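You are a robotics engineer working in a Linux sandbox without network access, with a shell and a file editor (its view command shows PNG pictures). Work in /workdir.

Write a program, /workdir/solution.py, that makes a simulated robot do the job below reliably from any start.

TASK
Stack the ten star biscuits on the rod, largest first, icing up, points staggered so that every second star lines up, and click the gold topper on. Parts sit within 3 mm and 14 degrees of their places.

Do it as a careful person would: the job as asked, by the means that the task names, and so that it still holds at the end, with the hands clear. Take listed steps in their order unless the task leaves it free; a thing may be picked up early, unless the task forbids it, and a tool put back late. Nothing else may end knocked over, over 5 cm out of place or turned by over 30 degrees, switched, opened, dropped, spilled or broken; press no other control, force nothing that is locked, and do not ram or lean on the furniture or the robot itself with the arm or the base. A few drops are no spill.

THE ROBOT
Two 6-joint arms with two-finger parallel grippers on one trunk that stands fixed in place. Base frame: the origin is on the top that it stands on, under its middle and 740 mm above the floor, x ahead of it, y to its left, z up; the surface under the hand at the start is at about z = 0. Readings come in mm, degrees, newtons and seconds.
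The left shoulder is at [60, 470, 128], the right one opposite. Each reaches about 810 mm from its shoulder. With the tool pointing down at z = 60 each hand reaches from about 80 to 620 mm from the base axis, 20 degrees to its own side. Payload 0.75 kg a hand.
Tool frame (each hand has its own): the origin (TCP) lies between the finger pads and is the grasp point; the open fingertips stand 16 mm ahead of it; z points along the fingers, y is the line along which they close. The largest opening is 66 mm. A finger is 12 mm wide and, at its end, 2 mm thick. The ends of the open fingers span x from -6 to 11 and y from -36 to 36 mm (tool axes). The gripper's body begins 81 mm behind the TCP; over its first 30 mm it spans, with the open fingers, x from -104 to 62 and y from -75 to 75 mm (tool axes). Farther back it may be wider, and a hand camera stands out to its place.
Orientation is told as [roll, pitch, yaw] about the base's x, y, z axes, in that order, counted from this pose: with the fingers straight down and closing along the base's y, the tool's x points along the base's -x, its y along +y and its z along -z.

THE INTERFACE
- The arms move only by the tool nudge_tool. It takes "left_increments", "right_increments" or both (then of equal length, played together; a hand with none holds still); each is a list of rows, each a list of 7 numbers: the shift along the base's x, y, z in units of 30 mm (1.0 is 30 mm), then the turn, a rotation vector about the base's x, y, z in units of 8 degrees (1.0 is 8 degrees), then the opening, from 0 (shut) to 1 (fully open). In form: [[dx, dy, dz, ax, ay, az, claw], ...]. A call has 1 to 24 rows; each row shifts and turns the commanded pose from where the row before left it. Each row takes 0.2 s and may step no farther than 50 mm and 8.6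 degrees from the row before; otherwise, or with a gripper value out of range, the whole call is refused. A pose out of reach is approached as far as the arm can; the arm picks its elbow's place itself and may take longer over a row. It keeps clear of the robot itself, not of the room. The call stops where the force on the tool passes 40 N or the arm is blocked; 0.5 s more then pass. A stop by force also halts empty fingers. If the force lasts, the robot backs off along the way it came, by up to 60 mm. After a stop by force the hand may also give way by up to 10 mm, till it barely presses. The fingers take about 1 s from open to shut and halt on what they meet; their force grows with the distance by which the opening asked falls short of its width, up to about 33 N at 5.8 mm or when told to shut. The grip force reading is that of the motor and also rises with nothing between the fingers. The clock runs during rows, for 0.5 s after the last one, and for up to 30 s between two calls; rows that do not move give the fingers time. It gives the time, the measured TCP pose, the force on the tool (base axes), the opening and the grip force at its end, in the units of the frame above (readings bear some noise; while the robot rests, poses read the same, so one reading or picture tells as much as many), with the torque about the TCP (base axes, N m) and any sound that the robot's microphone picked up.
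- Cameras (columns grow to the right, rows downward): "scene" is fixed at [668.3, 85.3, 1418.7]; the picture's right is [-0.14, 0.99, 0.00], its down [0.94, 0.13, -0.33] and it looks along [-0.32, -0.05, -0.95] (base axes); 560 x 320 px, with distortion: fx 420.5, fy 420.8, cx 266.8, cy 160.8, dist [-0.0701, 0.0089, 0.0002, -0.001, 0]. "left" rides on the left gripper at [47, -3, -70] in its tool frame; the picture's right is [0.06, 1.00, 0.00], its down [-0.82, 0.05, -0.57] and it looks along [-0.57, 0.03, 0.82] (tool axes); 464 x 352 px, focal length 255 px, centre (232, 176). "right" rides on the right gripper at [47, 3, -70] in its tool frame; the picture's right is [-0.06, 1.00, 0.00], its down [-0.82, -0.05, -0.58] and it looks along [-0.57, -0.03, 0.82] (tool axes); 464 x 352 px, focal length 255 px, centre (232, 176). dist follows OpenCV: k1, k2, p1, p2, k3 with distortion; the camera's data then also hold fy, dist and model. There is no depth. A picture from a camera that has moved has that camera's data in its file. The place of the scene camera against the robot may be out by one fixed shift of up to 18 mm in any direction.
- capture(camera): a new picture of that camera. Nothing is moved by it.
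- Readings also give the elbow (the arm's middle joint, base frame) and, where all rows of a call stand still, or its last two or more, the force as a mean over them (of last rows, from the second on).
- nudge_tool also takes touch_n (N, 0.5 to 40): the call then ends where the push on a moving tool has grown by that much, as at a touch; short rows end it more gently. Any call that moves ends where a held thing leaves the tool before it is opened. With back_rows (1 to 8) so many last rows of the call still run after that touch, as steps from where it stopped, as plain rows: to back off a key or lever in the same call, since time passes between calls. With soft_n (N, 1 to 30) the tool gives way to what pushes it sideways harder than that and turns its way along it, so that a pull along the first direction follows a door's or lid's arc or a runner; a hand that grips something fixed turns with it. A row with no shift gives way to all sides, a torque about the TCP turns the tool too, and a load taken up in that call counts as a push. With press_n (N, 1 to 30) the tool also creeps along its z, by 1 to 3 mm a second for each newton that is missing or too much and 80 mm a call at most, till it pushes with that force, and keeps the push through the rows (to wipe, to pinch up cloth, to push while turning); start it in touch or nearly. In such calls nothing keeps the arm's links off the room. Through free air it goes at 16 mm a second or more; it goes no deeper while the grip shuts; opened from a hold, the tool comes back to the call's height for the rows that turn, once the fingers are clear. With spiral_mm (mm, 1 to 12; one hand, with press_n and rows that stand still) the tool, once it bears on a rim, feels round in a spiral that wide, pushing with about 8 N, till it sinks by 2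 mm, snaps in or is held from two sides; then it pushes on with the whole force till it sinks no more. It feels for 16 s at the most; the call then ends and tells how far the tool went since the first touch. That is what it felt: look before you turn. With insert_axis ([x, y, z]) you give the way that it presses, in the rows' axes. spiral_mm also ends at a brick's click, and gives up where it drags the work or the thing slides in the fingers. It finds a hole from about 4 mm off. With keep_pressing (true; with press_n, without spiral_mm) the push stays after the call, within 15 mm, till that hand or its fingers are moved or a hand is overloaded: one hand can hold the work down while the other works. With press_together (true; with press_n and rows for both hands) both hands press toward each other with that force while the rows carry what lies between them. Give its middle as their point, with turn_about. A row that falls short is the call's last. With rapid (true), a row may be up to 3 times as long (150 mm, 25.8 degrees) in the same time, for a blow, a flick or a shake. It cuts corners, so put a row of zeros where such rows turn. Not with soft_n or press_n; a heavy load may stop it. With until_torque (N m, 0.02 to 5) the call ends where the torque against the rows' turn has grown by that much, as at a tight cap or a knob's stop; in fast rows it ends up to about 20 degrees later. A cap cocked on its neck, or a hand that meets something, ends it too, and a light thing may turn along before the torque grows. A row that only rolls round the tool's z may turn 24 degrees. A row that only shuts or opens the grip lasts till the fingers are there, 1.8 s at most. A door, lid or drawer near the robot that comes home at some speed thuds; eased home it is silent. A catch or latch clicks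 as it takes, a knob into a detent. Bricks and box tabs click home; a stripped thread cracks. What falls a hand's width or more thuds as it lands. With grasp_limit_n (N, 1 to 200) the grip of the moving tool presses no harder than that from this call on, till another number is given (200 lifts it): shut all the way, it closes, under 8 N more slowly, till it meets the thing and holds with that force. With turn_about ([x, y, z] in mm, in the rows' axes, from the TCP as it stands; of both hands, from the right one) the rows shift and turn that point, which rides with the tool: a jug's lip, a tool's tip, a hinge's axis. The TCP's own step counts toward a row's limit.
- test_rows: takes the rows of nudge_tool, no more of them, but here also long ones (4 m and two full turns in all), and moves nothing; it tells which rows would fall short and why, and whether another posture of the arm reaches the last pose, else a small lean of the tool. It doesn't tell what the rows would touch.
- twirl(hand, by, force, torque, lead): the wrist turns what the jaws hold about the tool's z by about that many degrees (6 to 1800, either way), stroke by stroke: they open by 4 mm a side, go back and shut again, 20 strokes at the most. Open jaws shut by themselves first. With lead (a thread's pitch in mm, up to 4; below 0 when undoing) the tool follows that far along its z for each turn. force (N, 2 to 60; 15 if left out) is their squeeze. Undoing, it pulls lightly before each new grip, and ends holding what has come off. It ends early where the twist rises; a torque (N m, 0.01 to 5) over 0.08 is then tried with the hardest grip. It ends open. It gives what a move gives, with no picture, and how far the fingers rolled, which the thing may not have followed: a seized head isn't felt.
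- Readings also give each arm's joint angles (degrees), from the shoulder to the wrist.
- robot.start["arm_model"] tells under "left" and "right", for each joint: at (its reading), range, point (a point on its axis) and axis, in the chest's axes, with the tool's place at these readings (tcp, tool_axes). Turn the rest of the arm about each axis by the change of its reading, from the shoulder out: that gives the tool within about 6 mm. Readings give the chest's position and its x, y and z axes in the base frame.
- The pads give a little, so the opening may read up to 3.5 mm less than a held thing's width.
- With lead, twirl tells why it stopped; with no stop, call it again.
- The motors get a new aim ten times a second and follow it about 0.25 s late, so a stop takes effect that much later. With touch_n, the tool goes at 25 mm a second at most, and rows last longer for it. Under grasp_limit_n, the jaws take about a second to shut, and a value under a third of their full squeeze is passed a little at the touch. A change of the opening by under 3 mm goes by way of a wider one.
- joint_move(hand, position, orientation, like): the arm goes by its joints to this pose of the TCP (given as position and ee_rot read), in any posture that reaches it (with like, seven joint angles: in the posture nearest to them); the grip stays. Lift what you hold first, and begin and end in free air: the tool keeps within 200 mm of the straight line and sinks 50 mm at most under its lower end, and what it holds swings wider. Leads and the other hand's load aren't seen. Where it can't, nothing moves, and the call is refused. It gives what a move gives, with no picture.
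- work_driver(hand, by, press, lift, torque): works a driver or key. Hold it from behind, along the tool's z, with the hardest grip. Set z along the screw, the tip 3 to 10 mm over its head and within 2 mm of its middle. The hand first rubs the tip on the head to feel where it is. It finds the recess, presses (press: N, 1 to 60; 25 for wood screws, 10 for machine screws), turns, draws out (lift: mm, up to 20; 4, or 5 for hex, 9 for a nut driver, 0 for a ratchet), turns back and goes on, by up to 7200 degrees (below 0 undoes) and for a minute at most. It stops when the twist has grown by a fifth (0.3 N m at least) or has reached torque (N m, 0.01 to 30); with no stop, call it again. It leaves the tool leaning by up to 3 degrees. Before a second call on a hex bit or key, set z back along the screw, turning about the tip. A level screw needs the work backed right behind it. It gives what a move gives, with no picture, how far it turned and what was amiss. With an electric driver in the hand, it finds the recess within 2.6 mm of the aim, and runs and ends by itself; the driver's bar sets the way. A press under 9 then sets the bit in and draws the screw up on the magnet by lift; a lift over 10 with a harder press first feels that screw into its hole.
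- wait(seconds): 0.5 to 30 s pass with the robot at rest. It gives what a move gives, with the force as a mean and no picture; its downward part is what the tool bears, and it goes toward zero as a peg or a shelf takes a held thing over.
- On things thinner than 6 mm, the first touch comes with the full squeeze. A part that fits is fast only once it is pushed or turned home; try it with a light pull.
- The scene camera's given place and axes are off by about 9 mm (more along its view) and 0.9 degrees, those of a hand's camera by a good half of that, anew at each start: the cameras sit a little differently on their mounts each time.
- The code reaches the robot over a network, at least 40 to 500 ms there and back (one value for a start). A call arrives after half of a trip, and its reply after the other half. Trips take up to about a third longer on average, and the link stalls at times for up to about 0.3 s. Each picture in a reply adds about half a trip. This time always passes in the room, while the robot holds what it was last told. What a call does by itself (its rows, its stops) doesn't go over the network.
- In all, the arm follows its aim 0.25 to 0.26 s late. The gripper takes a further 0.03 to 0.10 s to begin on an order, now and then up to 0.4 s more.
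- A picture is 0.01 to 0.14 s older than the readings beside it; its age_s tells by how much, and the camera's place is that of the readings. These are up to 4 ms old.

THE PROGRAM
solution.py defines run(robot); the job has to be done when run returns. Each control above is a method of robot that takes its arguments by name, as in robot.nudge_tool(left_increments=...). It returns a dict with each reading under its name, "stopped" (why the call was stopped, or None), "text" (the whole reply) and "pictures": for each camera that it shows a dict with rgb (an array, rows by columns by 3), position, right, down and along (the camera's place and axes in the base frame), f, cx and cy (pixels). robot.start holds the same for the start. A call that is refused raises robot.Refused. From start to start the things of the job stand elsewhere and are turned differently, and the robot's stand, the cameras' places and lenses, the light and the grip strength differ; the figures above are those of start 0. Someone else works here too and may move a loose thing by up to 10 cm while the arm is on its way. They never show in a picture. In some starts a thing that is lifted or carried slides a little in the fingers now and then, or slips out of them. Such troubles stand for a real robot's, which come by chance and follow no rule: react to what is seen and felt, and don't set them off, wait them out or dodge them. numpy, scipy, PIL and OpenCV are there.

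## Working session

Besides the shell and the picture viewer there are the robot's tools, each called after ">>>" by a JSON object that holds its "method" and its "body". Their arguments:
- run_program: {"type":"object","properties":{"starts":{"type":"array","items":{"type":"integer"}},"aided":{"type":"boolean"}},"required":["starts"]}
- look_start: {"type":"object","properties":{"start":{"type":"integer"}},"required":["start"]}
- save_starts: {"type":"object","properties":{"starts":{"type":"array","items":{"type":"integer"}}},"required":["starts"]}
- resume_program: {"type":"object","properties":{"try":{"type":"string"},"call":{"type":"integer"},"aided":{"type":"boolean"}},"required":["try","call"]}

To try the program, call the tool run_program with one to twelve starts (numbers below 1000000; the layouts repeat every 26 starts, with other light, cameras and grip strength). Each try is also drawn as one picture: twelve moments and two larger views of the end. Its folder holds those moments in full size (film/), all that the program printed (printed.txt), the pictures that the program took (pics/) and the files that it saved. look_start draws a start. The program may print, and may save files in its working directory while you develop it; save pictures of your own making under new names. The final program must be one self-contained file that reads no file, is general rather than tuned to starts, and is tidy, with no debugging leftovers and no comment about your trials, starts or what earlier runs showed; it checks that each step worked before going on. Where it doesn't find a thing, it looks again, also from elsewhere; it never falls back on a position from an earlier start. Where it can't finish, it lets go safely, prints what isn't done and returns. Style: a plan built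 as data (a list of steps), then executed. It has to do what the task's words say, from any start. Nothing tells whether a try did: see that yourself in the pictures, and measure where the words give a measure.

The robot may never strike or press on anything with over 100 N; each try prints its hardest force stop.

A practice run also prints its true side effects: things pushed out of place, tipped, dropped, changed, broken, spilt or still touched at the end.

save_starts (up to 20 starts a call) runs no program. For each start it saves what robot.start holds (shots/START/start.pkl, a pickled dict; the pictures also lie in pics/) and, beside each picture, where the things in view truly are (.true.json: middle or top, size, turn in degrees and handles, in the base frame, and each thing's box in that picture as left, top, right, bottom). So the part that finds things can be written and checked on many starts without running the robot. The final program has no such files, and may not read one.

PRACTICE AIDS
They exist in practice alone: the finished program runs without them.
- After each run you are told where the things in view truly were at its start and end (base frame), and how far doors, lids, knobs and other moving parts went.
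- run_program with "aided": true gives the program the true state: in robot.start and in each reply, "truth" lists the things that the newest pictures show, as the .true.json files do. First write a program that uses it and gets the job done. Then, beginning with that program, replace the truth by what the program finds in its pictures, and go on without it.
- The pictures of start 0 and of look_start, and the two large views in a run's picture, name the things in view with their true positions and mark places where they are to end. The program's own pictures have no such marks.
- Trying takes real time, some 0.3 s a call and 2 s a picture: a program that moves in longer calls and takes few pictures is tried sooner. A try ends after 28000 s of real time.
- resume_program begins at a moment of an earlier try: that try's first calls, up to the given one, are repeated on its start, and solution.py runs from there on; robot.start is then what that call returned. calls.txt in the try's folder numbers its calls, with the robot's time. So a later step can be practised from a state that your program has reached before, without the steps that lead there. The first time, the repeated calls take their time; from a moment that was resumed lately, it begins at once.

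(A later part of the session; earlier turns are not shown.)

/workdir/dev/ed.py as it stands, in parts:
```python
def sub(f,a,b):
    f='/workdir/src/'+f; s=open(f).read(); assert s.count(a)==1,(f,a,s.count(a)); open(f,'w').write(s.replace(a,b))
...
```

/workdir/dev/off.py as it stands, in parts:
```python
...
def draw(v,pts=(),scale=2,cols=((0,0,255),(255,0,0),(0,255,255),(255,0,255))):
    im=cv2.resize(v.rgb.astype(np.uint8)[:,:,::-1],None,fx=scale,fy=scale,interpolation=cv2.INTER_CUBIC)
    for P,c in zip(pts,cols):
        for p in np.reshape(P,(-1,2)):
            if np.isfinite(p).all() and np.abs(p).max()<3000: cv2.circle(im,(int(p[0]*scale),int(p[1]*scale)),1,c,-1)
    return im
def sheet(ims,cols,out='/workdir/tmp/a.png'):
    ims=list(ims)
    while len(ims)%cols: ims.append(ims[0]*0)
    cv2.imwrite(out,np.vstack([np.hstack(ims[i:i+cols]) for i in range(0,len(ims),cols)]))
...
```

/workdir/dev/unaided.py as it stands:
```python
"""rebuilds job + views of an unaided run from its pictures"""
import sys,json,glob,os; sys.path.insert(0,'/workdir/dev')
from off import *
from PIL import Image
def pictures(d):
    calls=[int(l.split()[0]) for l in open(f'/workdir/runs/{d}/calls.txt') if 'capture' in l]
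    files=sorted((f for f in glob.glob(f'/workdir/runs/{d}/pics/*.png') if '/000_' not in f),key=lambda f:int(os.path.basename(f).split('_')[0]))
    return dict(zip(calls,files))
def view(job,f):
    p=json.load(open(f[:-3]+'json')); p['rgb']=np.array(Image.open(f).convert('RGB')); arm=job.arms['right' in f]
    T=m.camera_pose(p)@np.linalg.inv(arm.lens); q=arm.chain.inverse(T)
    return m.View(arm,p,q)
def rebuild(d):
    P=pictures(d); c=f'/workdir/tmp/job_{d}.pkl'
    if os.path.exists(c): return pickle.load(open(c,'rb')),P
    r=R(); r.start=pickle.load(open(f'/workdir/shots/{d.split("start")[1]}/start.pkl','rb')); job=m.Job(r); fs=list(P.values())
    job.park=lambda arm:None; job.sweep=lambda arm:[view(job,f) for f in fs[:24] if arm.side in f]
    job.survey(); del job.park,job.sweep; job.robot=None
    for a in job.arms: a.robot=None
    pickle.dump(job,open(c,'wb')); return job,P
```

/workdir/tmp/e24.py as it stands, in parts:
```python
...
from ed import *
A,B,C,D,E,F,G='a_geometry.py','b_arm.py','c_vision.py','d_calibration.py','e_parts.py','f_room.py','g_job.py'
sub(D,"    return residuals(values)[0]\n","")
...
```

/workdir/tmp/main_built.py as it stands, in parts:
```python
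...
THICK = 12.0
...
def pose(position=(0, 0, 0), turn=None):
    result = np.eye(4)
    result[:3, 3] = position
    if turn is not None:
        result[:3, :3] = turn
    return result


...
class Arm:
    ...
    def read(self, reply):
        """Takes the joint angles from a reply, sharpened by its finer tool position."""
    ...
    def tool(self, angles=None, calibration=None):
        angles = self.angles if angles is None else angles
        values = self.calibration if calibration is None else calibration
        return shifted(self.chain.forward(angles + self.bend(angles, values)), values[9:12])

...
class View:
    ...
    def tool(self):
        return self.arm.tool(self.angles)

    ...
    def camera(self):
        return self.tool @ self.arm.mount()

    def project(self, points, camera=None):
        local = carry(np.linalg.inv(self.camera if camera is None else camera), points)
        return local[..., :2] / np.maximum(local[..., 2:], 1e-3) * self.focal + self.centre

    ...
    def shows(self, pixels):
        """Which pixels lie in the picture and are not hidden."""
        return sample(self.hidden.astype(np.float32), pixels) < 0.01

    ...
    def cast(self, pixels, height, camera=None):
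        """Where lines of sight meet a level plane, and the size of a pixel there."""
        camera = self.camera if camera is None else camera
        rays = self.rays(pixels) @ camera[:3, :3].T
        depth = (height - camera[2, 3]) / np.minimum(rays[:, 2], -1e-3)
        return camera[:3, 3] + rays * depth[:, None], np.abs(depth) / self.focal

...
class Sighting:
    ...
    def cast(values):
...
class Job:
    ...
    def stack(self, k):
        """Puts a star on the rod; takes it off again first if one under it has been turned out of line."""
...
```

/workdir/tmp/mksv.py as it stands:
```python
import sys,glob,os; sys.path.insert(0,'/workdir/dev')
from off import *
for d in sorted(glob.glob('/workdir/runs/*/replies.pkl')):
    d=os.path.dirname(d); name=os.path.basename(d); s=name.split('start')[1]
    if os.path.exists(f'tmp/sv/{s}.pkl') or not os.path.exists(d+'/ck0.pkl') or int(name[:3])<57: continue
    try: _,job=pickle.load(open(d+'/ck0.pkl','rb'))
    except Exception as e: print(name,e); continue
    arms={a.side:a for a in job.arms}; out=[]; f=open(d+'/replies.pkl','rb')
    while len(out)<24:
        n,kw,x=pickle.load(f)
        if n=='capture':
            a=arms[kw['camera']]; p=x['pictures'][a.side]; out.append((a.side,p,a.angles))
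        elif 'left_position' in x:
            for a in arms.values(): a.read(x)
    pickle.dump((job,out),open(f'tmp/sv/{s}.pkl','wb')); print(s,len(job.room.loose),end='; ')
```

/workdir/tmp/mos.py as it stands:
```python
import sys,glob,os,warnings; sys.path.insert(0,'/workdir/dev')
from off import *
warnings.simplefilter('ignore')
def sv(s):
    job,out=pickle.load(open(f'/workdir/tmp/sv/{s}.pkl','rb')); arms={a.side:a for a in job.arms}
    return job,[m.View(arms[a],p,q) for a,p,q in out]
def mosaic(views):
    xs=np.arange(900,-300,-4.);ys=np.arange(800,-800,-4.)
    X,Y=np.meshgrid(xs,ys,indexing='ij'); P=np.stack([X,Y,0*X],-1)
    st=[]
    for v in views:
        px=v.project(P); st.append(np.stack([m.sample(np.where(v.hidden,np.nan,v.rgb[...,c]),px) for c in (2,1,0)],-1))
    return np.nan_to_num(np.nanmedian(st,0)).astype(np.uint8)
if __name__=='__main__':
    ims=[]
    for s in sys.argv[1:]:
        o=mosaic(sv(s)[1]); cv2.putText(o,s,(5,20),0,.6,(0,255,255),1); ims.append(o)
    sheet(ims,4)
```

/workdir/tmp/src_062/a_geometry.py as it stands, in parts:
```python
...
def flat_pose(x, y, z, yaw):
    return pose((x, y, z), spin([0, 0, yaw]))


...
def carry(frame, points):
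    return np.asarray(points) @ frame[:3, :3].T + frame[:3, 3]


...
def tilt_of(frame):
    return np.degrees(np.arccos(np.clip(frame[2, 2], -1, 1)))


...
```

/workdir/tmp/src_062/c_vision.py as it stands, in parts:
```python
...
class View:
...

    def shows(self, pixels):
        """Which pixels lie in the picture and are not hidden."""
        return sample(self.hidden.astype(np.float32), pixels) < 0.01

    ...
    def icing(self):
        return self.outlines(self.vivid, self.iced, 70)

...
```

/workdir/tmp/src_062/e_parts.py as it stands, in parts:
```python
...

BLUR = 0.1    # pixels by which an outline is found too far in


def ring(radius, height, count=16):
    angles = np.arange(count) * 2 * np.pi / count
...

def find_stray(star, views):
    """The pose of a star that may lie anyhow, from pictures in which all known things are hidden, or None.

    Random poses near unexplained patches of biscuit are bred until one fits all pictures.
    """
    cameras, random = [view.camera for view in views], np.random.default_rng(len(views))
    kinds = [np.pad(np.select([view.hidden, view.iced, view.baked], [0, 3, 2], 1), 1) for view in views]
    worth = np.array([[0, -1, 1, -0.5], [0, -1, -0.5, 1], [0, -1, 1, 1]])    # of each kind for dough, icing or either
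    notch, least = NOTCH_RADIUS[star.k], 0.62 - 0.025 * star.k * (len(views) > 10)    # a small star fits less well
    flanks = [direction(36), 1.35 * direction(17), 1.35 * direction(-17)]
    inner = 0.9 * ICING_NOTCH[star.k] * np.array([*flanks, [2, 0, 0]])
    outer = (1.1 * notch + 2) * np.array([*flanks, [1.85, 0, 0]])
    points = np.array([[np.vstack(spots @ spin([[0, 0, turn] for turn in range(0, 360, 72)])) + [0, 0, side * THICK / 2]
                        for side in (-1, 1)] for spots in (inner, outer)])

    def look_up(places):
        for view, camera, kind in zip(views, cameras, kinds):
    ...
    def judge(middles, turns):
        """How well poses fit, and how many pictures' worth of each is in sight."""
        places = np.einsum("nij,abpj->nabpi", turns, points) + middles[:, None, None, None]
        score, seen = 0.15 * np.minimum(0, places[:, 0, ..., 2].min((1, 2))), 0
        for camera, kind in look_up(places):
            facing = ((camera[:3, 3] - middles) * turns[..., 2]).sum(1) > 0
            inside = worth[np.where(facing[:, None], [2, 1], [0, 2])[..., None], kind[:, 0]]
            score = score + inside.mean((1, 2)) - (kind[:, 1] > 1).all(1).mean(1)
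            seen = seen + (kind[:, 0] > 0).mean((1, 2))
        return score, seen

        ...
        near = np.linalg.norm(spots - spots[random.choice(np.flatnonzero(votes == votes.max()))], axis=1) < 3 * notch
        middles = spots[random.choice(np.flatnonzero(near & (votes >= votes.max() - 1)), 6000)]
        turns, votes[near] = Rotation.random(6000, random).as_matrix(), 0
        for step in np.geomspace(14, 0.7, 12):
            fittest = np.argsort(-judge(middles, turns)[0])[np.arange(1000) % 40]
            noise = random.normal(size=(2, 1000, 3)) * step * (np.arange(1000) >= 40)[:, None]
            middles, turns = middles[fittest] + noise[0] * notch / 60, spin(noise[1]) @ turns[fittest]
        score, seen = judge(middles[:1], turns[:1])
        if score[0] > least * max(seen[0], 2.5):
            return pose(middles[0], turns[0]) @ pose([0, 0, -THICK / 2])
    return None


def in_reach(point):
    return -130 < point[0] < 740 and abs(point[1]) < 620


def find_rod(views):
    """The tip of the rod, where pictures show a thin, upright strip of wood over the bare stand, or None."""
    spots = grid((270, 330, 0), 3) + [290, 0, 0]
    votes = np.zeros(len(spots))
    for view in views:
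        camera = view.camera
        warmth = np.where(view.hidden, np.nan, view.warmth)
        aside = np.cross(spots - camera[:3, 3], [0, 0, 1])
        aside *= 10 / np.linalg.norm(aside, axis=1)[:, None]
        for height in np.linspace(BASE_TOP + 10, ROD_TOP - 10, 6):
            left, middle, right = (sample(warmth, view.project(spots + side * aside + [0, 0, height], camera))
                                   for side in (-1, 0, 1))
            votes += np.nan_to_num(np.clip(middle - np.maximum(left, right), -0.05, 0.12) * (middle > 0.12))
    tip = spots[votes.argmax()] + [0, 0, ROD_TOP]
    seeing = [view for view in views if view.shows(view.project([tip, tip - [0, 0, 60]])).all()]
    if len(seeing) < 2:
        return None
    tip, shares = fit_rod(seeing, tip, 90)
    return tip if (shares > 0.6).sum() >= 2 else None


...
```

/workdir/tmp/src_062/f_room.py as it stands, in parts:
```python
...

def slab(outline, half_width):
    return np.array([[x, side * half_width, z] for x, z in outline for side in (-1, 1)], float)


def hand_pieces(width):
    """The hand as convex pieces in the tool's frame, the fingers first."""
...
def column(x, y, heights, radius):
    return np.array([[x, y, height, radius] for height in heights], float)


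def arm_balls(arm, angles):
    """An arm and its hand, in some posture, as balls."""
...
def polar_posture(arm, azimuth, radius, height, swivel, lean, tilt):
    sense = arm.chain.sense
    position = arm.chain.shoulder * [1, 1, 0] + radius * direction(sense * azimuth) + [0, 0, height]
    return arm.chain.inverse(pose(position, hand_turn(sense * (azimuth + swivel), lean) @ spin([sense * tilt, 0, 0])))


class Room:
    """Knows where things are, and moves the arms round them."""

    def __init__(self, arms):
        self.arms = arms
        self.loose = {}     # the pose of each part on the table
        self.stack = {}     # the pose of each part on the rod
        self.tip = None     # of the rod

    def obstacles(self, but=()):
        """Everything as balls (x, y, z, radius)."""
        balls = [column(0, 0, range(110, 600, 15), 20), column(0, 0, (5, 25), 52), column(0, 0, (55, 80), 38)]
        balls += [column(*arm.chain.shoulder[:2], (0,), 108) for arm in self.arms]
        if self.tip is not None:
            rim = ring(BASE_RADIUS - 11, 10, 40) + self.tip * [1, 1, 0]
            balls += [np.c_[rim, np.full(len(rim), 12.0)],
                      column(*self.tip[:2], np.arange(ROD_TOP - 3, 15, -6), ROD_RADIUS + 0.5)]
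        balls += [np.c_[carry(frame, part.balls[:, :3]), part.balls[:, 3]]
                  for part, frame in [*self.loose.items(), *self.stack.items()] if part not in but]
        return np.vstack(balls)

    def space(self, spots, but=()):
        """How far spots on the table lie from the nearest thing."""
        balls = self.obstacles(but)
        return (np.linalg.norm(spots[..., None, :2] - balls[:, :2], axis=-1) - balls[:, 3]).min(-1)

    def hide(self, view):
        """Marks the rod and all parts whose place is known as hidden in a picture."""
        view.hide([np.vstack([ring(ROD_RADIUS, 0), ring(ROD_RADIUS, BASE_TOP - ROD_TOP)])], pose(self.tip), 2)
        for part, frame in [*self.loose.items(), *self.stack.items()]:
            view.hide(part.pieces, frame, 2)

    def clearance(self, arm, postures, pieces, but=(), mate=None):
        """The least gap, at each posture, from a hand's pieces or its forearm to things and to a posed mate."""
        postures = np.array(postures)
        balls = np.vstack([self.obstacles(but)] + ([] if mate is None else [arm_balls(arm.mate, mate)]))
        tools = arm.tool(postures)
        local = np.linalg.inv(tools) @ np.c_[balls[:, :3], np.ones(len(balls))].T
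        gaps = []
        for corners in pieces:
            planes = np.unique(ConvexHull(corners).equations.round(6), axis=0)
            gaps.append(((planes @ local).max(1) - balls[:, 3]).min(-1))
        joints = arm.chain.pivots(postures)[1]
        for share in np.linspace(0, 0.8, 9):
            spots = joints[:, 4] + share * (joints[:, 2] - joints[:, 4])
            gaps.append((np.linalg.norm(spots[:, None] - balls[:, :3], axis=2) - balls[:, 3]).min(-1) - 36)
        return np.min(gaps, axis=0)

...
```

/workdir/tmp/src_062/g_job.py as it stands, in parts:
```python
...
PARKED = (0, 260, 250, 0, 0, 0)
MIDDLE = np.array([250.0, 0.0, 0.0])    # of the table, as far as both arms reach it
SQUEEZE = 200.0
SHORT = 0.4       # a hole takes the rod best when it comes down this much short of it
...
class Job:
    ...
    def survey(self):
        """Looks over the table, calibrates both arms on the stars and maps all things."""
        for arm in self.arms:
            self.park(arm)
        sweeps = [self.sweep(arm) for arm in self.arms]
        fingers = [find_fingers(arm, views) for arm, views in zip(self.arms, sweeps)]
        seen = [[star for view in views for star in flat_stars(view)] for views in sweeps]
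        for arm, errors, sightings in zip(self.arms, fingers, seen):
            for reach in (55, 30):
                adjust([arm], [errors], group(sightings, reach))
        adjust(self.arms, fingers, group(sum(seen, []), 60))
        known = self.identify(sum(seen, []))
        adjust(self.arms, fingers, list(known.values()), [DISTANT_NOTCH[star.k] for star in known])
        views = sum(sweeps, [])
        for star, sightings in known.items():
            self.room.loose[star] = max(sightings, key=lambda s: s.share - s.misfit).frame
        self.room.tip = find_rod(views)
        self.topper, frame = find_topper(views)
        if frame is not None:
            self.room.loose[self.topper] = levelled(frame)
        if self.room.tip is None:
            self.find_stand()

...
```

View /workdir/tmp/a.png

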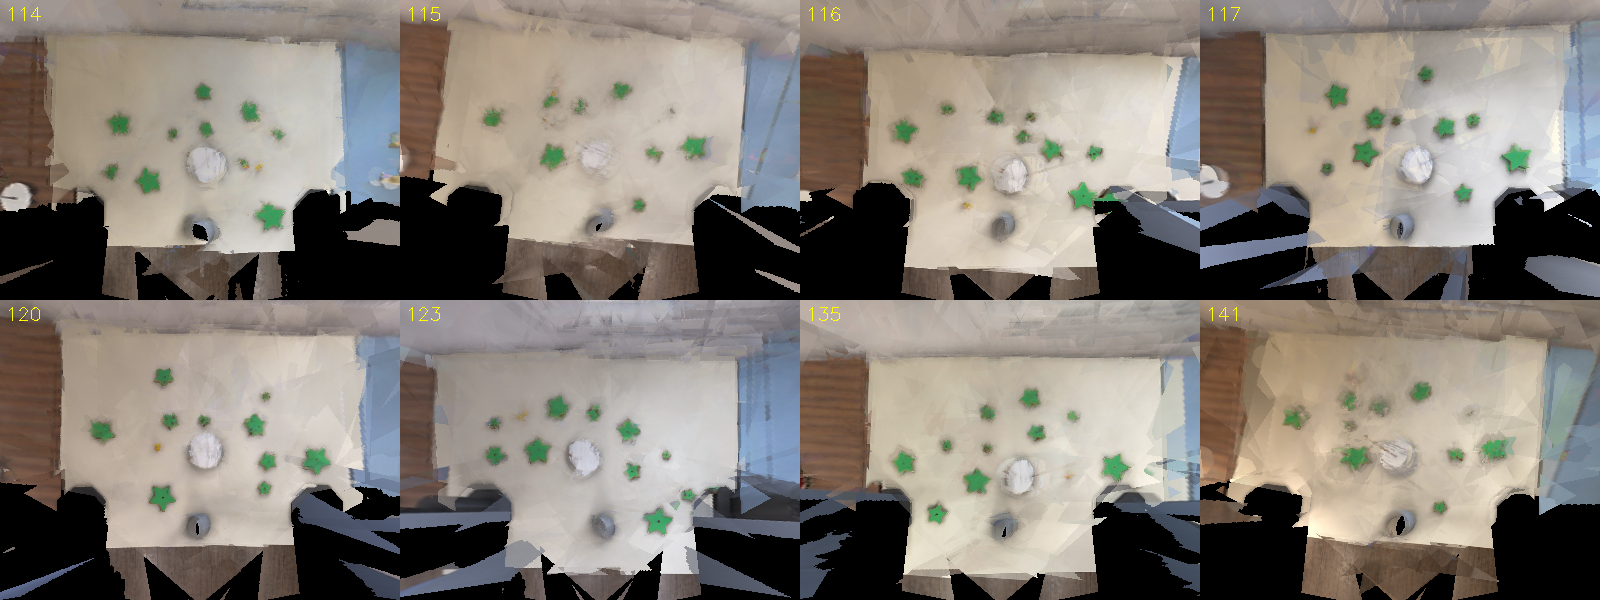

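```bash
cd /workdir; rm tmp/sv/*; sed -i 's/ck0/ck1/g' tmp/mksv.py; timeout 500 python tmp/mksv.py; grep -n "def grid" -A8 src/a_geometry.py; grep -n "def direction" -A5 src/a_geometry.py; cat dev/ed.py dev/final.sh
cat > tmp/tb.py <<'E'
import sys,time; sys.path.insert(0,'/workdir/tmp')
from mos import *
sample,direction=m.sample,m.direction
MIDDLE=m.MIDDLE
def find_table(views):
    edges=[]; info=[]
    steps=np.arange(280,800,4.0)
    for heading in (0,90,180,270):
        spots=MIDDLE+steps[:,None,None]*direction(heading)+np.outer(np.linspace(-250,250,26),direction(heading+90))
        falls=[]
        for view in views:
            light=np.where(view.hidden,np.nan,np.log(view.rgb.mean(-1)+10))
            inner,outer=(sample(light,view.project(spots+side*direction(heading))) for side in (-8,8))
            falls.append(np.clip(inner-outer,-0.3,0.3))
        falls=np.hstack(falls)
        score=np.nansum(falls,1)/(np.isfinite(falls).sum(1)+20)
        b=score.argmax(); edges.append(steps[b]+MIDDLE@direction(heading)); info.append((score[b],score[np.abs(steps-steps[b])>30].max()))
    return np.array(edges),np.array(info)
for f in sorted(glob.glob('tmp/sv/*.pkl')):
    s=os.path.basename(f)[:-4]; job,views=sv(s); t=time.process_time(); e,i=find_table(views)
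    print(s,int(s)%26,e.round(),'size',e[0]+e[2],e[1]+e[3],i.ravel().round(2),'%.1fs'%(time.process_time()-t),'maxx %.0f'%(e[0]-max(f[0,3] for f in job.room.loose.values())))
E
timeout 500 python tmp/tb.py
```

```text
108 11; 114 11; 115 11; 116 11; 117 11; 118 11; 119 11; 120 11; 121 11; 122 11; 123 11; 124 11; 125 11; 126 11; 127 11; 128 11; 129 11; 130 11; 131 11; 132 11; 133 11; 134 11; 135 11; 136 11; 137 11; 138 11; 139 11; 140 11; 141 11; 142 11; 143 11; 144 11; 145 11; 146 11; 147 11; 148 11; 149 11; 150 11; 126:def grid(reaches, step):
127-    """Points round the origin, as far out as `reaches` along each axis."""
128-    return np.array(list(product(*(np.arange(-(reach // step), reach // step + 1) * step for reach in reaches))), float)
129-
130-
131-def solve(residuals, start, scales=(3.0, 1.0), rounds=5):
132-    """Gauss-Newton fit.  `residuals` gives (data, priors); outliers in the data count less."""
133-    x = np.array(start, float)
134-    for scale in scales:
89:def direction(angle):
90-    return np.array([np.cos(np.radians(angle)), np.sin(np.radians(angle)), 0.0])
91-
92-
93-def bearing(vector):
94-    return np.degrees(np.arctan2(vector[1], vector[0]))
def sub(f,a,b):
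    f='/workdir/src/'+f; s=open(f).read(); assert s.count(a)==1,(f,a,s.count(a)); open(f,'w').write(s.replace(a,b))
def func(f,start,end,new):
    f='/workdir/src/'+f; s=open(f).read(); i=s.index(start); j=s.index(end,i+1) if end else len(s); open(f,'w').write(s[:i]+new+s[j:])
cd /workdir && python -c "import sys; sys.path.insert(0,'dev'); import wrap; open('solution.py','w').write(wrap.source())" && python -m py_compile solution.py && wc -l solution.py && awk 'length>125' solution.py | wc -l
108 4 [722. 600. 130. 604.] size 852.0 1204.0 [0.27 0.05 0.24 0.06 0.22 0.01 0.19 0.04] 0.3s maxx 222
114 10 [782. 584.  70. 600.] size 852.0 1184.0 [0.26 0.06 0.21 0.04 0.23 0.02 0.21 0.02] 0.3s maxx 229
115 11 [778. 648.  74. 552.] size 852.0 1200.0 [0.26 0.07 0.21 0.06 0.24 0.04 0.23 0.06] 0.3s maxx 203
116 12 [674. 540. 182. 656.] size 856.0 1196.0 [0.25 0.05 0.23 0.07 0.21 0.02 0.17 0.02] 0.3s maxx 217
117 13 [774. 540.  74. 652.] size 848.0 1192.0 [0.26 0.06 0.23 0.03 0.22 0.02 0.18 0.05] 0.3s maxx 174
118 14 [778. 548.  78. 648.] size 856.0 1196.0 [0.25 0.04 0.24 0.04 0.24 0.03 0.14 0.04] 0.3s maxx 162
119 15 [782. 648.  74. 544.] size 856.0 1192.0 [0.27 0.07 0.18 0.05 0.24 0.03 0.2  0.01] 0.3s maxx 175
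120 16 [774. 540.  78. 656.] size 852.0 1196.0 [0.26 0.05 0.23 0.06 0.23 0.02 0.17 0.05] 0.3s maxx 181
121 17 [778. 596.  82. 604.] size 860.0 1200.0 [0.23 0.05 0.22 0.03 0.23 0.04 0.18 0.03] 0.3s maxx 260
122 18 [726. 604. 130. 604.] size 856.0 1208.0 [0.24 0.06 0.24 0.06 0.23 0.05 0.16 0.04] 0.3s maxx 218
123 19 [674. 648. 182. 556.] size 856.0 1204.0 [0.26 0.09 0.16 0.07 0.19 0.01 0.22 0.02] 0.3s maxx 218
124 20 [774. 548.  78. 672.] size 852.0 1220.0 [0.24 0.05 0.24 0.02 0.23 0.04 0.16 0.06] 0.3s maxx 201
125 21 [774. 544.  78. 652.] size 852.0 1196.0 [0.25 0.05 0.21 0.03 0.23 0.01 0.16 0.06] 0.3s maxx 199
126 22 [678. 648. 170. 544.] size 848.0 1192.0 [0.27 0.08 0.2  0.06 0.22 0.04 0.18 0.02] 0.3s maxx 203
127 23 [778. 540.  78. 644.] size 856.0 1184.0 [0.26 0.05 0.24 0.02 0.24 0.03 0.19 0.05] 0.3s maxx 169
128 24 [722. 588. 134. 600.] size 856.0 1188.0 [0.27 0.06 0.18 0.05 0.24 0.02 0.19 0.03] 0.3s maxx 211
129 25 [674. 644. 178. 552.] size 852.0 1196.0 [0.26 0.06 0.11 0.05 0.22 0.02 0.2  0.01] 0.3s maxx 232
130 0 [770. 540.  86. 656.] size 856.0 1196.0 [0.26 0.06 0.23 0.06 0.24 0.02 0.16 0.05] 0.3s maxx 252
131 1 [722. 648. 126. 556.] size 848.0 1204.0 [0.27 0.07 0.16 0.08 0.24 0.02 0.22 0.05] 0.3s maxx 229
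132 2 [722. 588. 134. 596.] size 856.0 1184.0 [0.26 0.07 0.23 0.05 0.25 0.03 0.19 0.04] 0.3s maxx 215
133 3 [722. 588. 130. 612.] size 852.0 1200.0 [0.25 0.08 0.18 0.06 0.18 0.01 0.16 0.03] 0.3s maxx 205
134 4 [718. 592. 130. 604.] size 848.0 1196.0 [0.26 0.07 0.19 0.06 0.22 0.02 0.17 0.03] 0.3s maxx 219
135 5 [674. 544. 178. 656.] size 852.0 1200.0 [0.26 0.05 0.24 0.06 0.2  0.02 0.15 0.06] 0.3s maxx 164
136 6 [734. 588. 118. 600.] size 852.0 1188.0 [0.27 0.07 0.19 0.03 0.22 0.03 0.18 0.06] 0.3s maxx 223
137 7 [782. 648.  70. 548.] size 852.0 1196.0 [0.25 0.07 0.21 0.07 0.21 0.02 0.19 0.02] 0.3s maxx 210
138 8 [778. 544.  82. 652.] size 860.0 1196.0 [0.26 0.05 0.2  0.02 0.24 0.03 0.19 0.04] 0.3s maxx 254
139 9 [722. 588. 134. 600.] size 856.0 1188.0 [0.26 0.08 0.22 0.05 0.23 0.03 0.2  0.04] 0.3s maxx 282
140 10 [782. 588.  78. 604.] size 860.0 1192.0 [0.25 0.06 0.2  0.05 0.23 0.02 0.18 0.03] 0.3s maxx 230
141 11 [778. 640.  82. 552.] size 860.0 1192.0 [0.26 0.06 0.22 0.06 0.24 0.02 0.22 0.05] 0.3s maxx 203
142 12 [674. 548. 182. 660.] size 856.0 1208.0 [0.25 0.06 0.22 0.07 0.14 0.01 0.12 0.02] 0.3s maxx 217
143 13 [774. 548.  74. 652.] size 848.0 1200.0 [0.24 0.07 0.23 0.03 0.23 0.03 0.17 0.05] 0.3s maxx 175
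144 14 [778. 544.  74. 648.] size 852.0 1192.0 [0.25 0.06 0.23 0.04 0.22 0.02 0.21 0.04] 0.3s maxx 160
145 15 [778. 640.  70. 544.] size 848.0 1184.0 [0.25 0.09 0.16 0.04 0.24 0.03 0.18 0.01] 0.3s maxx 171
146 16 [774. 540.  74. 652.] size 848.0 1192.0 [0.26 0.05 0.19 0.05 0.22 0.03 0.16 0.05] 0.3s maxx 181
147 17 [778. 592.  78. 608.] size 856.0 1200.0 [0.25 0.05 0.24 0.03 0.23 0.03 0.19 0.03] 0.3s maxx 261
148 18 [726. 604. 126. 604.] size 852.0 1208.0 [0.25 0.06 0.21 0.06 0.22 0.02 0.15 0.04] 0.3s maxx 218
149 19 [674. 648. 178. 552.] size 852.0 1200.0 [0.26 0.06 0.18 0.07 0.22 0.01 0.21 0.02] 0.3s maxx 218
150 20 [774. 544.  82. 668.] size 856.0 1212.0 [0.26 0.05 0.23 0.02 0.23 0.03 0.16 0.05] 0.3s maxx 201
```

```bash
cd /workdir && cat > tmp/sill.py <<'E'
import sys,time,json; sys.path.insert(0,'/workdir/tmp')
from mos import *
job,views=sv('135'); ims=[]
for v in views:
    px=v.project(np.array([[674,-200,150.]]))
    if v.shows(px).all():
        pts=[v.project(np.array([[674+dx,y,z] for y in range(-500,500,25) for z in (0,100,150,200)],float)) for dx in (0,)]
        ims.append(draw(v,pts,1)); print(v.camera[:3,3].round())
sheet(ims[:8],4)
# section from scene cameras of all layouts (shifted by the far edge)
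edge={0:770,1:722,2:722,3:722,4:720,5:674,6:734,7:782,8:778,9:722,10:782,11:778,12:674,13:774,14:778,15:780,16:774,17:778,18:726,19:674,20:774,21:774,22:678,23:778,24:722,25:674}
xs=np.arange(-150,150,1.);zs=np.arange(400,-20,-1.);Z,X=np.meshgrid(zs,xs,indexing='ij');acc=[]
for s in ('135','116','142','123','129','126','149','131','132'):
    job,views=sv(s)
    for v in views:
        g=cv2.GaussianBlur(np.log(v.rgb.mean(-1)+10),(0,0),1); g=np.hypot(*np.gradient(g)); g[v.hidden]=np.nan
        for y in (-350,-250):
            a=m.sample(np.minimum(g,.08),v.project(np.stack([X+edge[int(s)%26],0*X+y,Z],-1))).astype(np.float16)
            if np.isfinite(a).any(): acc.append(a)
A=np.nan_to_num(np.nanmean(np.array(acc,np.float32),0)); A=(255*np.clip(A/0.05,0,1)).astype(np.uint8); A=cv2.cvtColor(cv2.resize(A,None,fx=2,fy=2),cv2.COLOR_GRAY2BGR)
cv2.line(A,(300,0),(300,839),(0,0,255),1)
for z in range(0,400,100): cv2.line(A,(0,800-2*z),(20,800-2*z),(0,255,255),1)
cv2.imwrite('tmp/b.png',A)
E
timeout 500 python tmp/sill.py
```

```text
[402. 120. 253.]
[381. 243. 283.]
[ 49. 329. 358.]
[ 395. -301.  364.]
[ 334. -209.  292.]
[ 360. -193.  371.]
```

View /workdir/tmp/a.png

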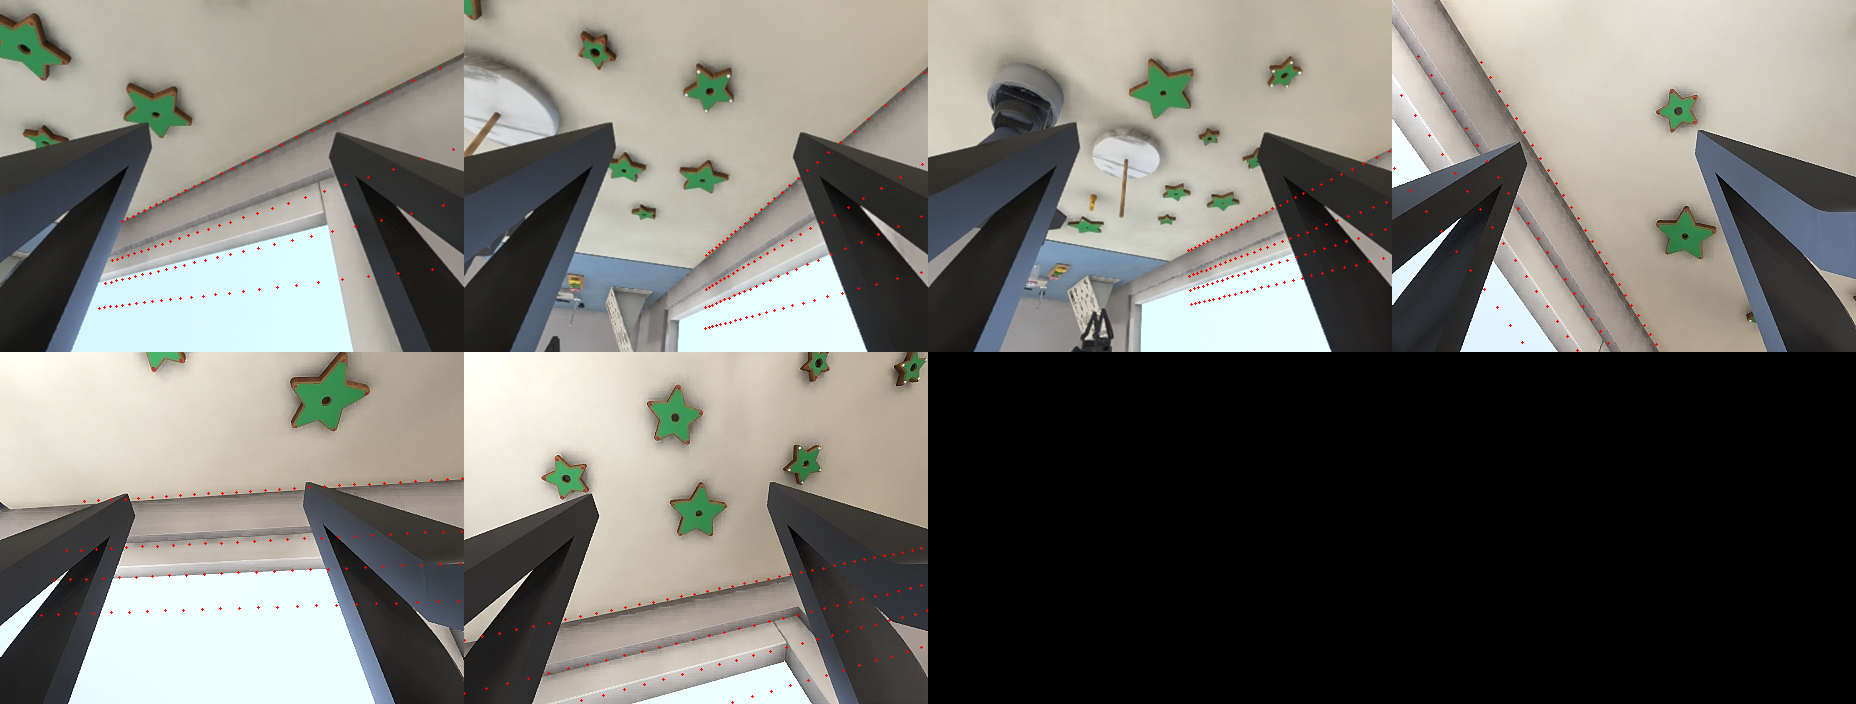

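View /workdir/tmp/b.png

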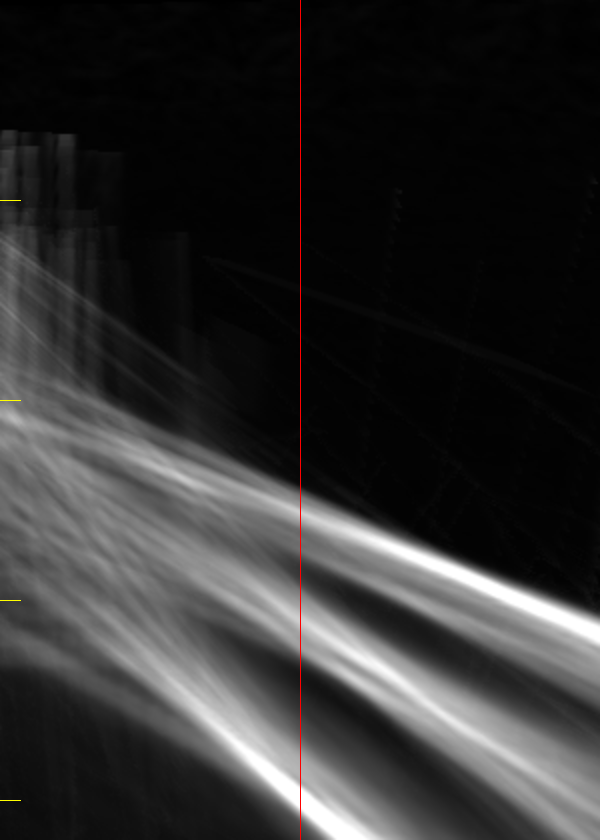

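```bash
cd /workdir && sed -n 1,50p src/a_geometry.py && python - <<'E'
import sys; sys.path.insert(0,'dev')
from ed import *
sub('e_parts.py','''def find_rod(views):''','''def find_table(views):
    """How far the table's four edges lie along SIDES: where the pictures turn darker along a straight line."""
    reaches, edges = np.arange(280, 800, 4.0), []
    lights = [np.where(view.hidden, np.nan, np.log(view.rgb.mean(-1) + 10)) for view in views]
    for side, along in zip(SIDES, np.roll(SIDES, 1, 0)):
        lines = MIDDLE + reaches[:, None, None] * side + np.outer(np.linspace(-250, 250, 26), along)
        inner, outer = (np.hstack([sample(light, view.project(lines + gap * side))
                                   for view, light in zip(views, lights)]) for gap in (-8, 8))
        falls = np.clip(inner - outer, -0.3, 0.3)
        edges.append(MIDDLE @ side + reaches[(np.nansum(falls, 1) / (np.isfinite(falls).sum(1) + 20)).argmax()])
    return np.array(edges)


def inside(edges, points):
    """How far points lie within four such edges."""
    return (edges - points @ SIDES.T).min(-1)


def find_rod(views):''')
sub('e_parts.py','''BLUR = 0.1    # pixels by which an outline is found too far in
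''','''BLUR = 0.1                              # pixels by which an outline is found too far in
MIDDLE = np.array([250.0, 0.0, 0.0])    # of the table, as far as both arms reach it
SIDES = np.array([direction(heading) for heading in (0, 90, 180, 270)])
''')
sub('g_job.py','''MIDDLE = np.array([250.0, 0.0, 0.0])    # of the table, as far as both arms reach it
''','')
sub('g_job.py','''        self.room.tip = find_rod(views)
        self.topper''','''        self.room.table, self.room.tip = find_table(views), find_rod(views)
        self.topper''')
sub('f_room.py','''def slab(outline''','''LEEWAY = np.array([0, 80, 300, 80])    # how far a hand may pass the table's edges: a wall is ahead, furniture beside


def slab(outline''')
sub('f_room.py','''        self.tip = None     # of the rod
''','''        self.tip = None     # of the rod
        self.table = np.full(4, np.inf)    # its edges
''')
sub('f_room.py','''        """How far spots on the table lie from the nearest thing."""
        balls = self.obstacles(but)
        return (np.linalg.norm(spots[..., None, :2] - balls[:, :2], axis=-1) - balls[:, 3]).min(-1)
''','''        """How far spots on the table lie from the nearest thing or edge."""
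        balls = self.obstacles(but)
        gaps = np.linalg.norm(spots[..., None, :2] - balls[:, :2], axis=-1) - balls[:, 3]
        return np.minimum(gaps.min(-1), inside(self.table, spots))
''')
sub('f_room.py','''        """Marks the rod and all parts whose place is known as hidden in a picture."""
''','''        """Marks all that is off the table, the rod and the parts whose place is known as hidden in a picture."""
        spots = view.cast(np.argwhere(~view.hidden)[:, ::-1] + 0.5, 0)[0]
        view.hidden[~view.hidden] = inside(self.table, spots) < 12
''')
sub('f_room.py','''        gaps = []
        for corners in pieces:
            planes''','''        gaps = [[inside(self.table + LEEWAY, carry(tool, np.vstack(pieces))).min() for tool in tools]]
        for corners in pieces:
            planes''')
E
cat > tmp/u4.py <<'E'
import sys; sys.path.insert(0,'/workdir/dev')
from unaided import *
job,P=rebuild('062_start168')
job.room.table=m.find_table([view(job,f) for f in list(P.values())[:24]]); print(job.room.table)
for k in range(8):
    s=job.stars[k]; job.room.loose.pop(s); job.room.stack[s]=m.flat_pose(191,-39,s.seat,-87+36*k)
star=job.stars[8]; job.room.loose.pop(star)
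for a,b in ((467,525),(547,584),(596,623),(635,657)):
    vs=[view(job,P[n]) for n in P if a<=n<=b]
    for v in vs: job.room.hide(v)
    for n in range(2,len(vs)+1,2):
        f=m.find_stray(star,vs[:n][-12:]); print(a,b,n,None if f is None else (m.carry(f,[0,0,6]).round(),m.tilt_of(f).round(),f[:3,2]))
for arm in job.arms:
  for ch in ([0]*6,[8,0,0,-10,0,0]):
    ps=[m.polar_posture(arm,*np.add(p,ch)) for p in m.SURVEY+[m.PARKED]]
    print([int(m.inside(np.array([674,540,70,540])+m.LEEWAY,m.carry(arm.tool(p),np.vstack(m.hand_pieces(66)))).min()) for p in ps if p is not None])
E
timeout 550 python tmp/u4.py
```

```text
"""Stack ten star biscuits on a rod, largest first and staggered, and click the topper on.

Lengths are in mm, angles in degrees and poses are 4x4 matrices in the base frame.
"""
from collections import Counter
from contextlib import suppress
from dataclasses import dataclass
from itertools import product

import cv2
import numpy as np
from scipy import ndimage
from scipy.cluster.hierarchy import fcluster, linkage
from scipy.spatial import ConvexHull, cKDTree
from scipy.spatial.transform import Rotation

# The parts.  A star's frame sits under its hole, with x toward one of its points.
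STARS = 10
THICK = 12.0
TIP_RADIUS = 61.0 - 4.4 * np.arange(STARS)
NOTCH_RADIUS = 31.8 - 2.31 * np.arange(STARS)
ICING_NOTCH = 30.14 - 2.342 * np.arange(STARS)
DISTANT_NOTCH = 30.14 - 2.31 * np.arange(STARS)    # as it looks from afar, where blur fills it in
ICING_HOLE, ICING_THICK = 5.55, 0.35
FLANK = np.radians(24.5)
BASE_RADIUS, BASE_TOP = 70.0, 22.0
ROD_RADIUS, ROD_TOP = 4.0, 153.0
SOCKET = 9.2    # how far the topper goes down on the rod

# The hand, in its tool frame.
OPENING = 66.0
HAND_DOWN = np.diag([-1.0, 1.0, -1.0])
TIP_FRONT = np.array([-1.3, 0.0, 17.2])    # the corners of a fingertip
TIP_BACK = np.array([8.7, 0.0, 17.2])
PINCH = np.array([3.7, 0.0, 14.0])         # a held part turns round this point
JOINTS = [0, 1, 3, 4, 5, 6]


# ---------------------------------------------------------------- geometry

def spin(vector):
    """Rotation matrices for rotation vectors given in degrees."""
    return Rotation.from_rotvec(vector, degrees=True).as_matrix()


def spin_of(matrix):
    return Rotation.from_matrix(matrix).as_rotvec(degrees=True)


def pose(position=(0, 0, 0), turn=None):
[674. 544. 186. 656.]
467 525 2 None
467 525 4 None
467 525 6 None
467 525 8 None
467 525 10 None
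467 525 12 None
467 525 14 None
467 525 16 None
467 525 18 None
467 525 20 None
467 525 22 None
467 525 24 None
467 525 26 None
547 584 2 None
547 584 4 None
547 584 6 None
547 584 8 None
547 584 10 None
547 584 12 None
547 584 14 None
547 584 16 None
547 584 18 None
596 623 2 None
596 623 4 None
596 623 6 None
596 623 8 None
596 623 10 None
596 623 12 None
596 623 14 None
635 657 2 None
635 657 4 None
635 657 6 None
635 657 8 None
635 657 10 None
635 657 12 None
[56, -18, 158, 184, 126, 143, 190, 400, 367, 235, 298, 233, 69]
[83, 5, 180, 220, 168, 201, 233, 385, 347, 237, 299, 253, 103]
[58, -15, 168, 194, 132, 156, 195, 404, 371, 234, 305, 237, 74]
[86, 9, 192, 230, 177, 215, 239, 375, 336, 236, 306, 260, 109]
```

```bash
cd /workdir && sed -i 's/LEEWAY = np.array(\[0, 80, 300, 80\])    # how far a hand may pass the table.s edges: a wall is ahead, furniture beside/LEEWAY = np.array([0, 120, 300, 120])    # how far a hand may pass the table'"'"'s edges; the wall is ahead/' src/f_room.py && cat > tmp/u5.py <<'E'
import sys; sys.path.insert(0,'/workdir/dev')
from unaided import *
import inspect
job,P=rebuild('062_start168')
job.room.table=np.array([674.,544,186,656])
for k in range(8):
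    s=job.stars[k]; job.room.loose.pop(s); job.room.stack[s]=m.flat_pose(191,-39,s.seat,-87+36*k)
star=job.stars[8]; job.room.loose.pop(star)
src=open('/workdir/src/e_parts.py').read(); src=src[src.index('def find_stray'):src.index('def in_reach')]
exec(src.replace("        if score[0] > least","        print('   cand',middles[0].round(),turns[0][:,2],score,seen,score/seen); LAST.append(pose(middles[0], turns[0]) @ pose([0, 0, -THICK / 2]))\n        if score[0] > least"),m.__dict__); m.LAST=[]
vs=[view(job,P[n]) for n in P if 467<=n<=525]
for v in vs: job.room.hide(v)
if __name__=='__main__':
  for n in (4,8,12):
    m.LAST.clear(); print(n,m.find_stray(star,vs[:n]))
  ims=[]; f=m.LAST[0]
  for v in vs[:12]:
    px=v.project(np.array([[488,247,20.]]))[0]
    if not (0<px[0]<464 and 0<px[1]<352): continue
    k=np.array([[0,0,0],[128,128,128],[0,100,255],[0,255,0]],np.uint8)[np.select([v.hidden,v.iced,v.baked],[0,3,2],1)]
    for im in (v.rgb.astype(np.uint8)[:,:,::-1],k):
        M=np.array([[5,0,125-5*(px[0]-.5)],[0,5,125-5*(px[1]-.5)]]); o=cv2.warpAffine(np.ascontiguousarray(im),M,(250,250),flags=0)
        for p in v.project(m.carry(f,star.corners)): cv2.circle(o,tuple(int(a) for a in 125+5*(p-px)),1,(255,0,0),-1)
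        ims.append(o)
  sheet(ims,6)
E
timeout 550 python tmp/u5.py
```

```text
   cand [483. 250.  24.] [-0.48 -0.88 -0.01] [1.1] [2.] [0.55]
   cand [478. 249.  36.] [-0.29 -0.87 -0.41] [0.85] [2.] [0.43]
   cand [477. 249.  39.] [-0.37 -0.81 -0.46] [0.85] [2.] [0.42]
4 None
   cand [486. 251.  21.] [-0.48 -0.78 -0.4 ] [0.85] [5.85] [0.15]
   cand [477. 250.  37.] [-0.35 -0.82 -0.46] [-0.32] [5.83] [-0.06]
8 None
   cand [484. 250.  23.] [-0.42 -0.9  -0.07] [1.86] [8.97] [0.21]
12 None
```

View /workdir/tmp/a.png

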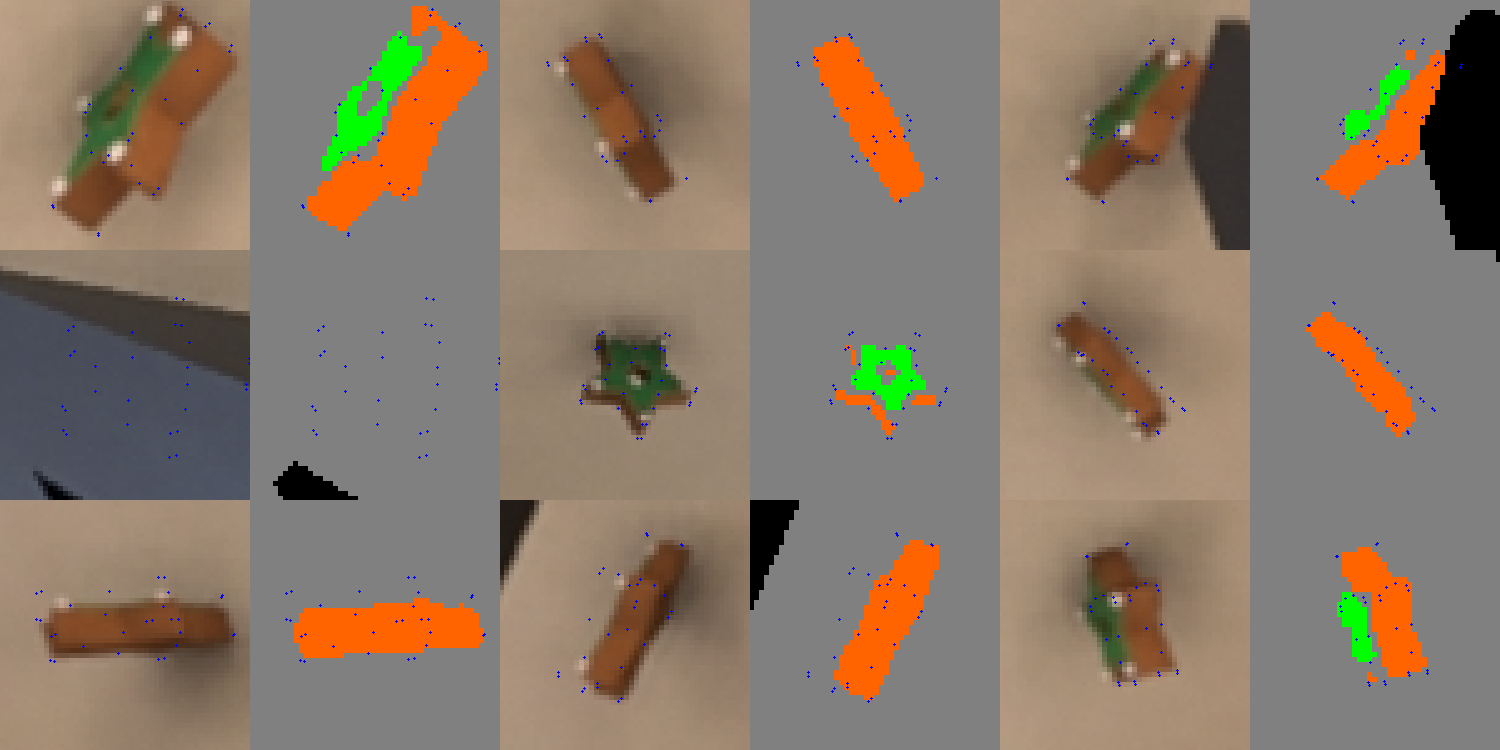

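```bash
cd /workdir && python - <<'E'
import sys; sys.path.insert(0,'dev')
from ed import *
sub('e_parts.py','''    kinds = [np.pad(np.select([view.hidden, view.iced, view.baked], [0, 3, 2], 1), 1) for view in views]
    worth = np.array([[0, -1, 1, -0.5], [0, -1, -0.5, 1], [0, -1, 1, 1]])    # of each kind for dough, icing or either
''','''    kinds = [np.pad(view.kinds(), 1) for view in views]
    worth = np.array([[0, -1, 0.2, 1, -0.5], [0, -1, 0.2, -0.5, 1], [0, -1, 0.4, 1, 1]])    # as dough, icing, either
''')
sub('e_parts.py','''            facing = ((camera[:3, 3] - middles) * turns[..., 2]).sum(1) > 0
            inside = worth[np.where(facing[:, None], [2, 1], [0, 2])[..., None], kind[:, 0]]
            score = score + inside.mean((1, 2)) - (kind[:, 1] > 1).all(1).mean(1)
''','''            sights = camera[:3, 3] - middles
            facing = np.outer((sights * turns[..., 2]).sum(1) / np.linalg.norm(sights, axis=1), [-1, 1]) > 0.25
            within = worth[np.where(facing, [0, 1], 2)[..., None], kind[:, 0]]
            score = score + within.mean((1, 2)) - (kind[:, 1] > 2).all(1).mean(1)
''')
sub('c_vision.py','''    def shows(self, pixels):''','''    def hide_balls(self, balls):
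        rays = self.rays(np.argwhere(~self.hidden)[:, ::-1] + 0.5)
        rays /= np.linalg.norm(rays, axis=1)[:, None]
        middles = carry(np.linalg.inv(self.camera), balls[:, :3])
        tangents = np.sqrt(np.abs((middles ** 2).sum(1) - balls[:, 3] ** 2))
        self.hidden[~self.hidden] = np.any([rays @ middle > tangent for middle, tangent in zip(middles, tangents)], 0)

    def kinds(self):
        """For each pixel: 0 if it is hidden, 1 on the background, 2 at a biscuit's border, 3 on dough, 4 on icing."""
        border = ndimage.binary_dilation(self.iced | self.baked, iterations=2)
        return np.select([self.hidden, self.iced, self.baked, border], [0, 4, 3, 2], 1)

    def shows(self, pixels):''')
sub('f_room.py','''        """Marks all that is off the table, the rod and the parts whose place is known as hidden in a picture."""
        spots = view.cast(np.argwhere(~view.hidden)[:, ::-1] + 0.5, 0)[0]
        view.hidden[~view.hidden] = inside(self.table, spots) < 12
''','''        """Marks as hidden in a picture what is off the table, the robot, the rod and all parts whose place is known."""
        spots = view.cast(np.argwhere(~view.hidden)[:, ::-1] + 0.5, 0)[0]
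        view.hidden[~view.hidden] = inside(self.table, spots) < 12
        view.hide_balls(np.r_[POST, arm_balls(view.arm.mate, view.arm.mate.angles)])
''')
sub('f_room.py','''        balls = [column(0, 0, range(110, 600, 15), 20), column(0, 0, (5, 25), 52), column(0, 0, (55, 80), 38)]
        balls += [column(*arm.chain.shoulder[:2], (0,), 108) for arm in self.arms]
''','''        balls = [POST] + [column(*arm.chain.shoulder[:2], (0,), 108) for arm in self.arms]
''')
s=open('src/f_room.py').read()
i=s.index('LEEWAY ='); j=s.index('def slab')
s=s[:i]+s[j:]
s=s.replace('''class Room:''','''POST = np.vstack([column(0, 0, range(110, 600, 15), 20), column(0, 0, (5, 25), 52), column(0, 0, (55, 80), 38)])
LEEWAY = np.array([0, 120, 300, 120])    # how far a hand may pass the table's edges; a wall stands at the far one


class Room:''')
open('src/f_room.py','w').write(s)
E
for f in tmp/u4.py tmp/u5.py; do sed -i 's/^star=job.stars\[8\]; job.room.loose.pop(star)/&\nfor a in job.arms: a.angles=m.polar_posture(a,*m.PARKED)/' $f; done; timeout 550 python tmp/u5.py; ls runs/05[0-5]*/replies.pkl runs/05[0-5]*/pics -d 2>/dev/null | tr '\n' ' '; cat dev/drop.py dev/loader.py
```

```text
   cand [482. 250.  26.] [-0.48 -0.88 -0.06] [1.68] [2.] [0.84]
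4 [[ -0.51   0.71  -0.48 485.03]
 [  0.33  -0.35  -0.88 255.59]
 [ -0.79  -0.61  -0.06  26.03]
 [  0.     0.     0.     1.  ]]
   cand [484. 250.  22.] [-0.44 -0.89 -0.05] [2.85] [5.97] [0.48]
   cand [479. 251.  35.] [-0.52 -0.84 -0.15] [1.4] [5.8] [0.24]
8 None
   cand [485. 250.  21.] [-0.49 -0.87 -0.08] [4.75] [8.93] [0.53]
12 [[  0.54   0.68  -0.49 487.53]
 [ -0.23  -0.44  -0.87 255.28]
 [ -0.81   0.58  -0.08  21.45]
 [  0.     0.     0.     1.  ]]
runs/050_start0/replies.pkl runs/050_start1/replies.pkl runs/054_start13/replies.pkl runs/055_start25/replies.pkl """drop rig: opens the fingers on the way to the rod, once for each chosen star"""
import numpy as np
def patch(ks,seed):
    def p(m):
        rng=np.random.default_rng(seed); todo=set(ks); aim=m.Job.aim; send=m.Arm.send
        def aim2(job,arm,yaw):
            if getattr(arm.part,'k',None) in todo: todo.discard(arm.part.k); arm.drop=True
            return aim(job,arm,yaw)
        def send2(arm,rows,**o):
            if getattr(arm,'drop',False):
                arm.drop=False; i=max(0,int(len(rows)*rng.uniform(0.35,0.9))-1); m.log('DROP',arm.part.k,i,len(rows))
                c=min(1,(arm.width+14)/66); rows=[list(r[:6])+[c if j>=i else r[6]] for j,r in enumerate(rows)]
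                rows+=[[0]*6+[c]]*4; arm.claw=c
            return send(arm,rows,**o)
        m.Job.aim=aim2; m.Arm.send=send2
    return p
import sys; sys.path.insert(0,'/workdir/dev'); import drive
def run(robot): drive.drive(robot)
```

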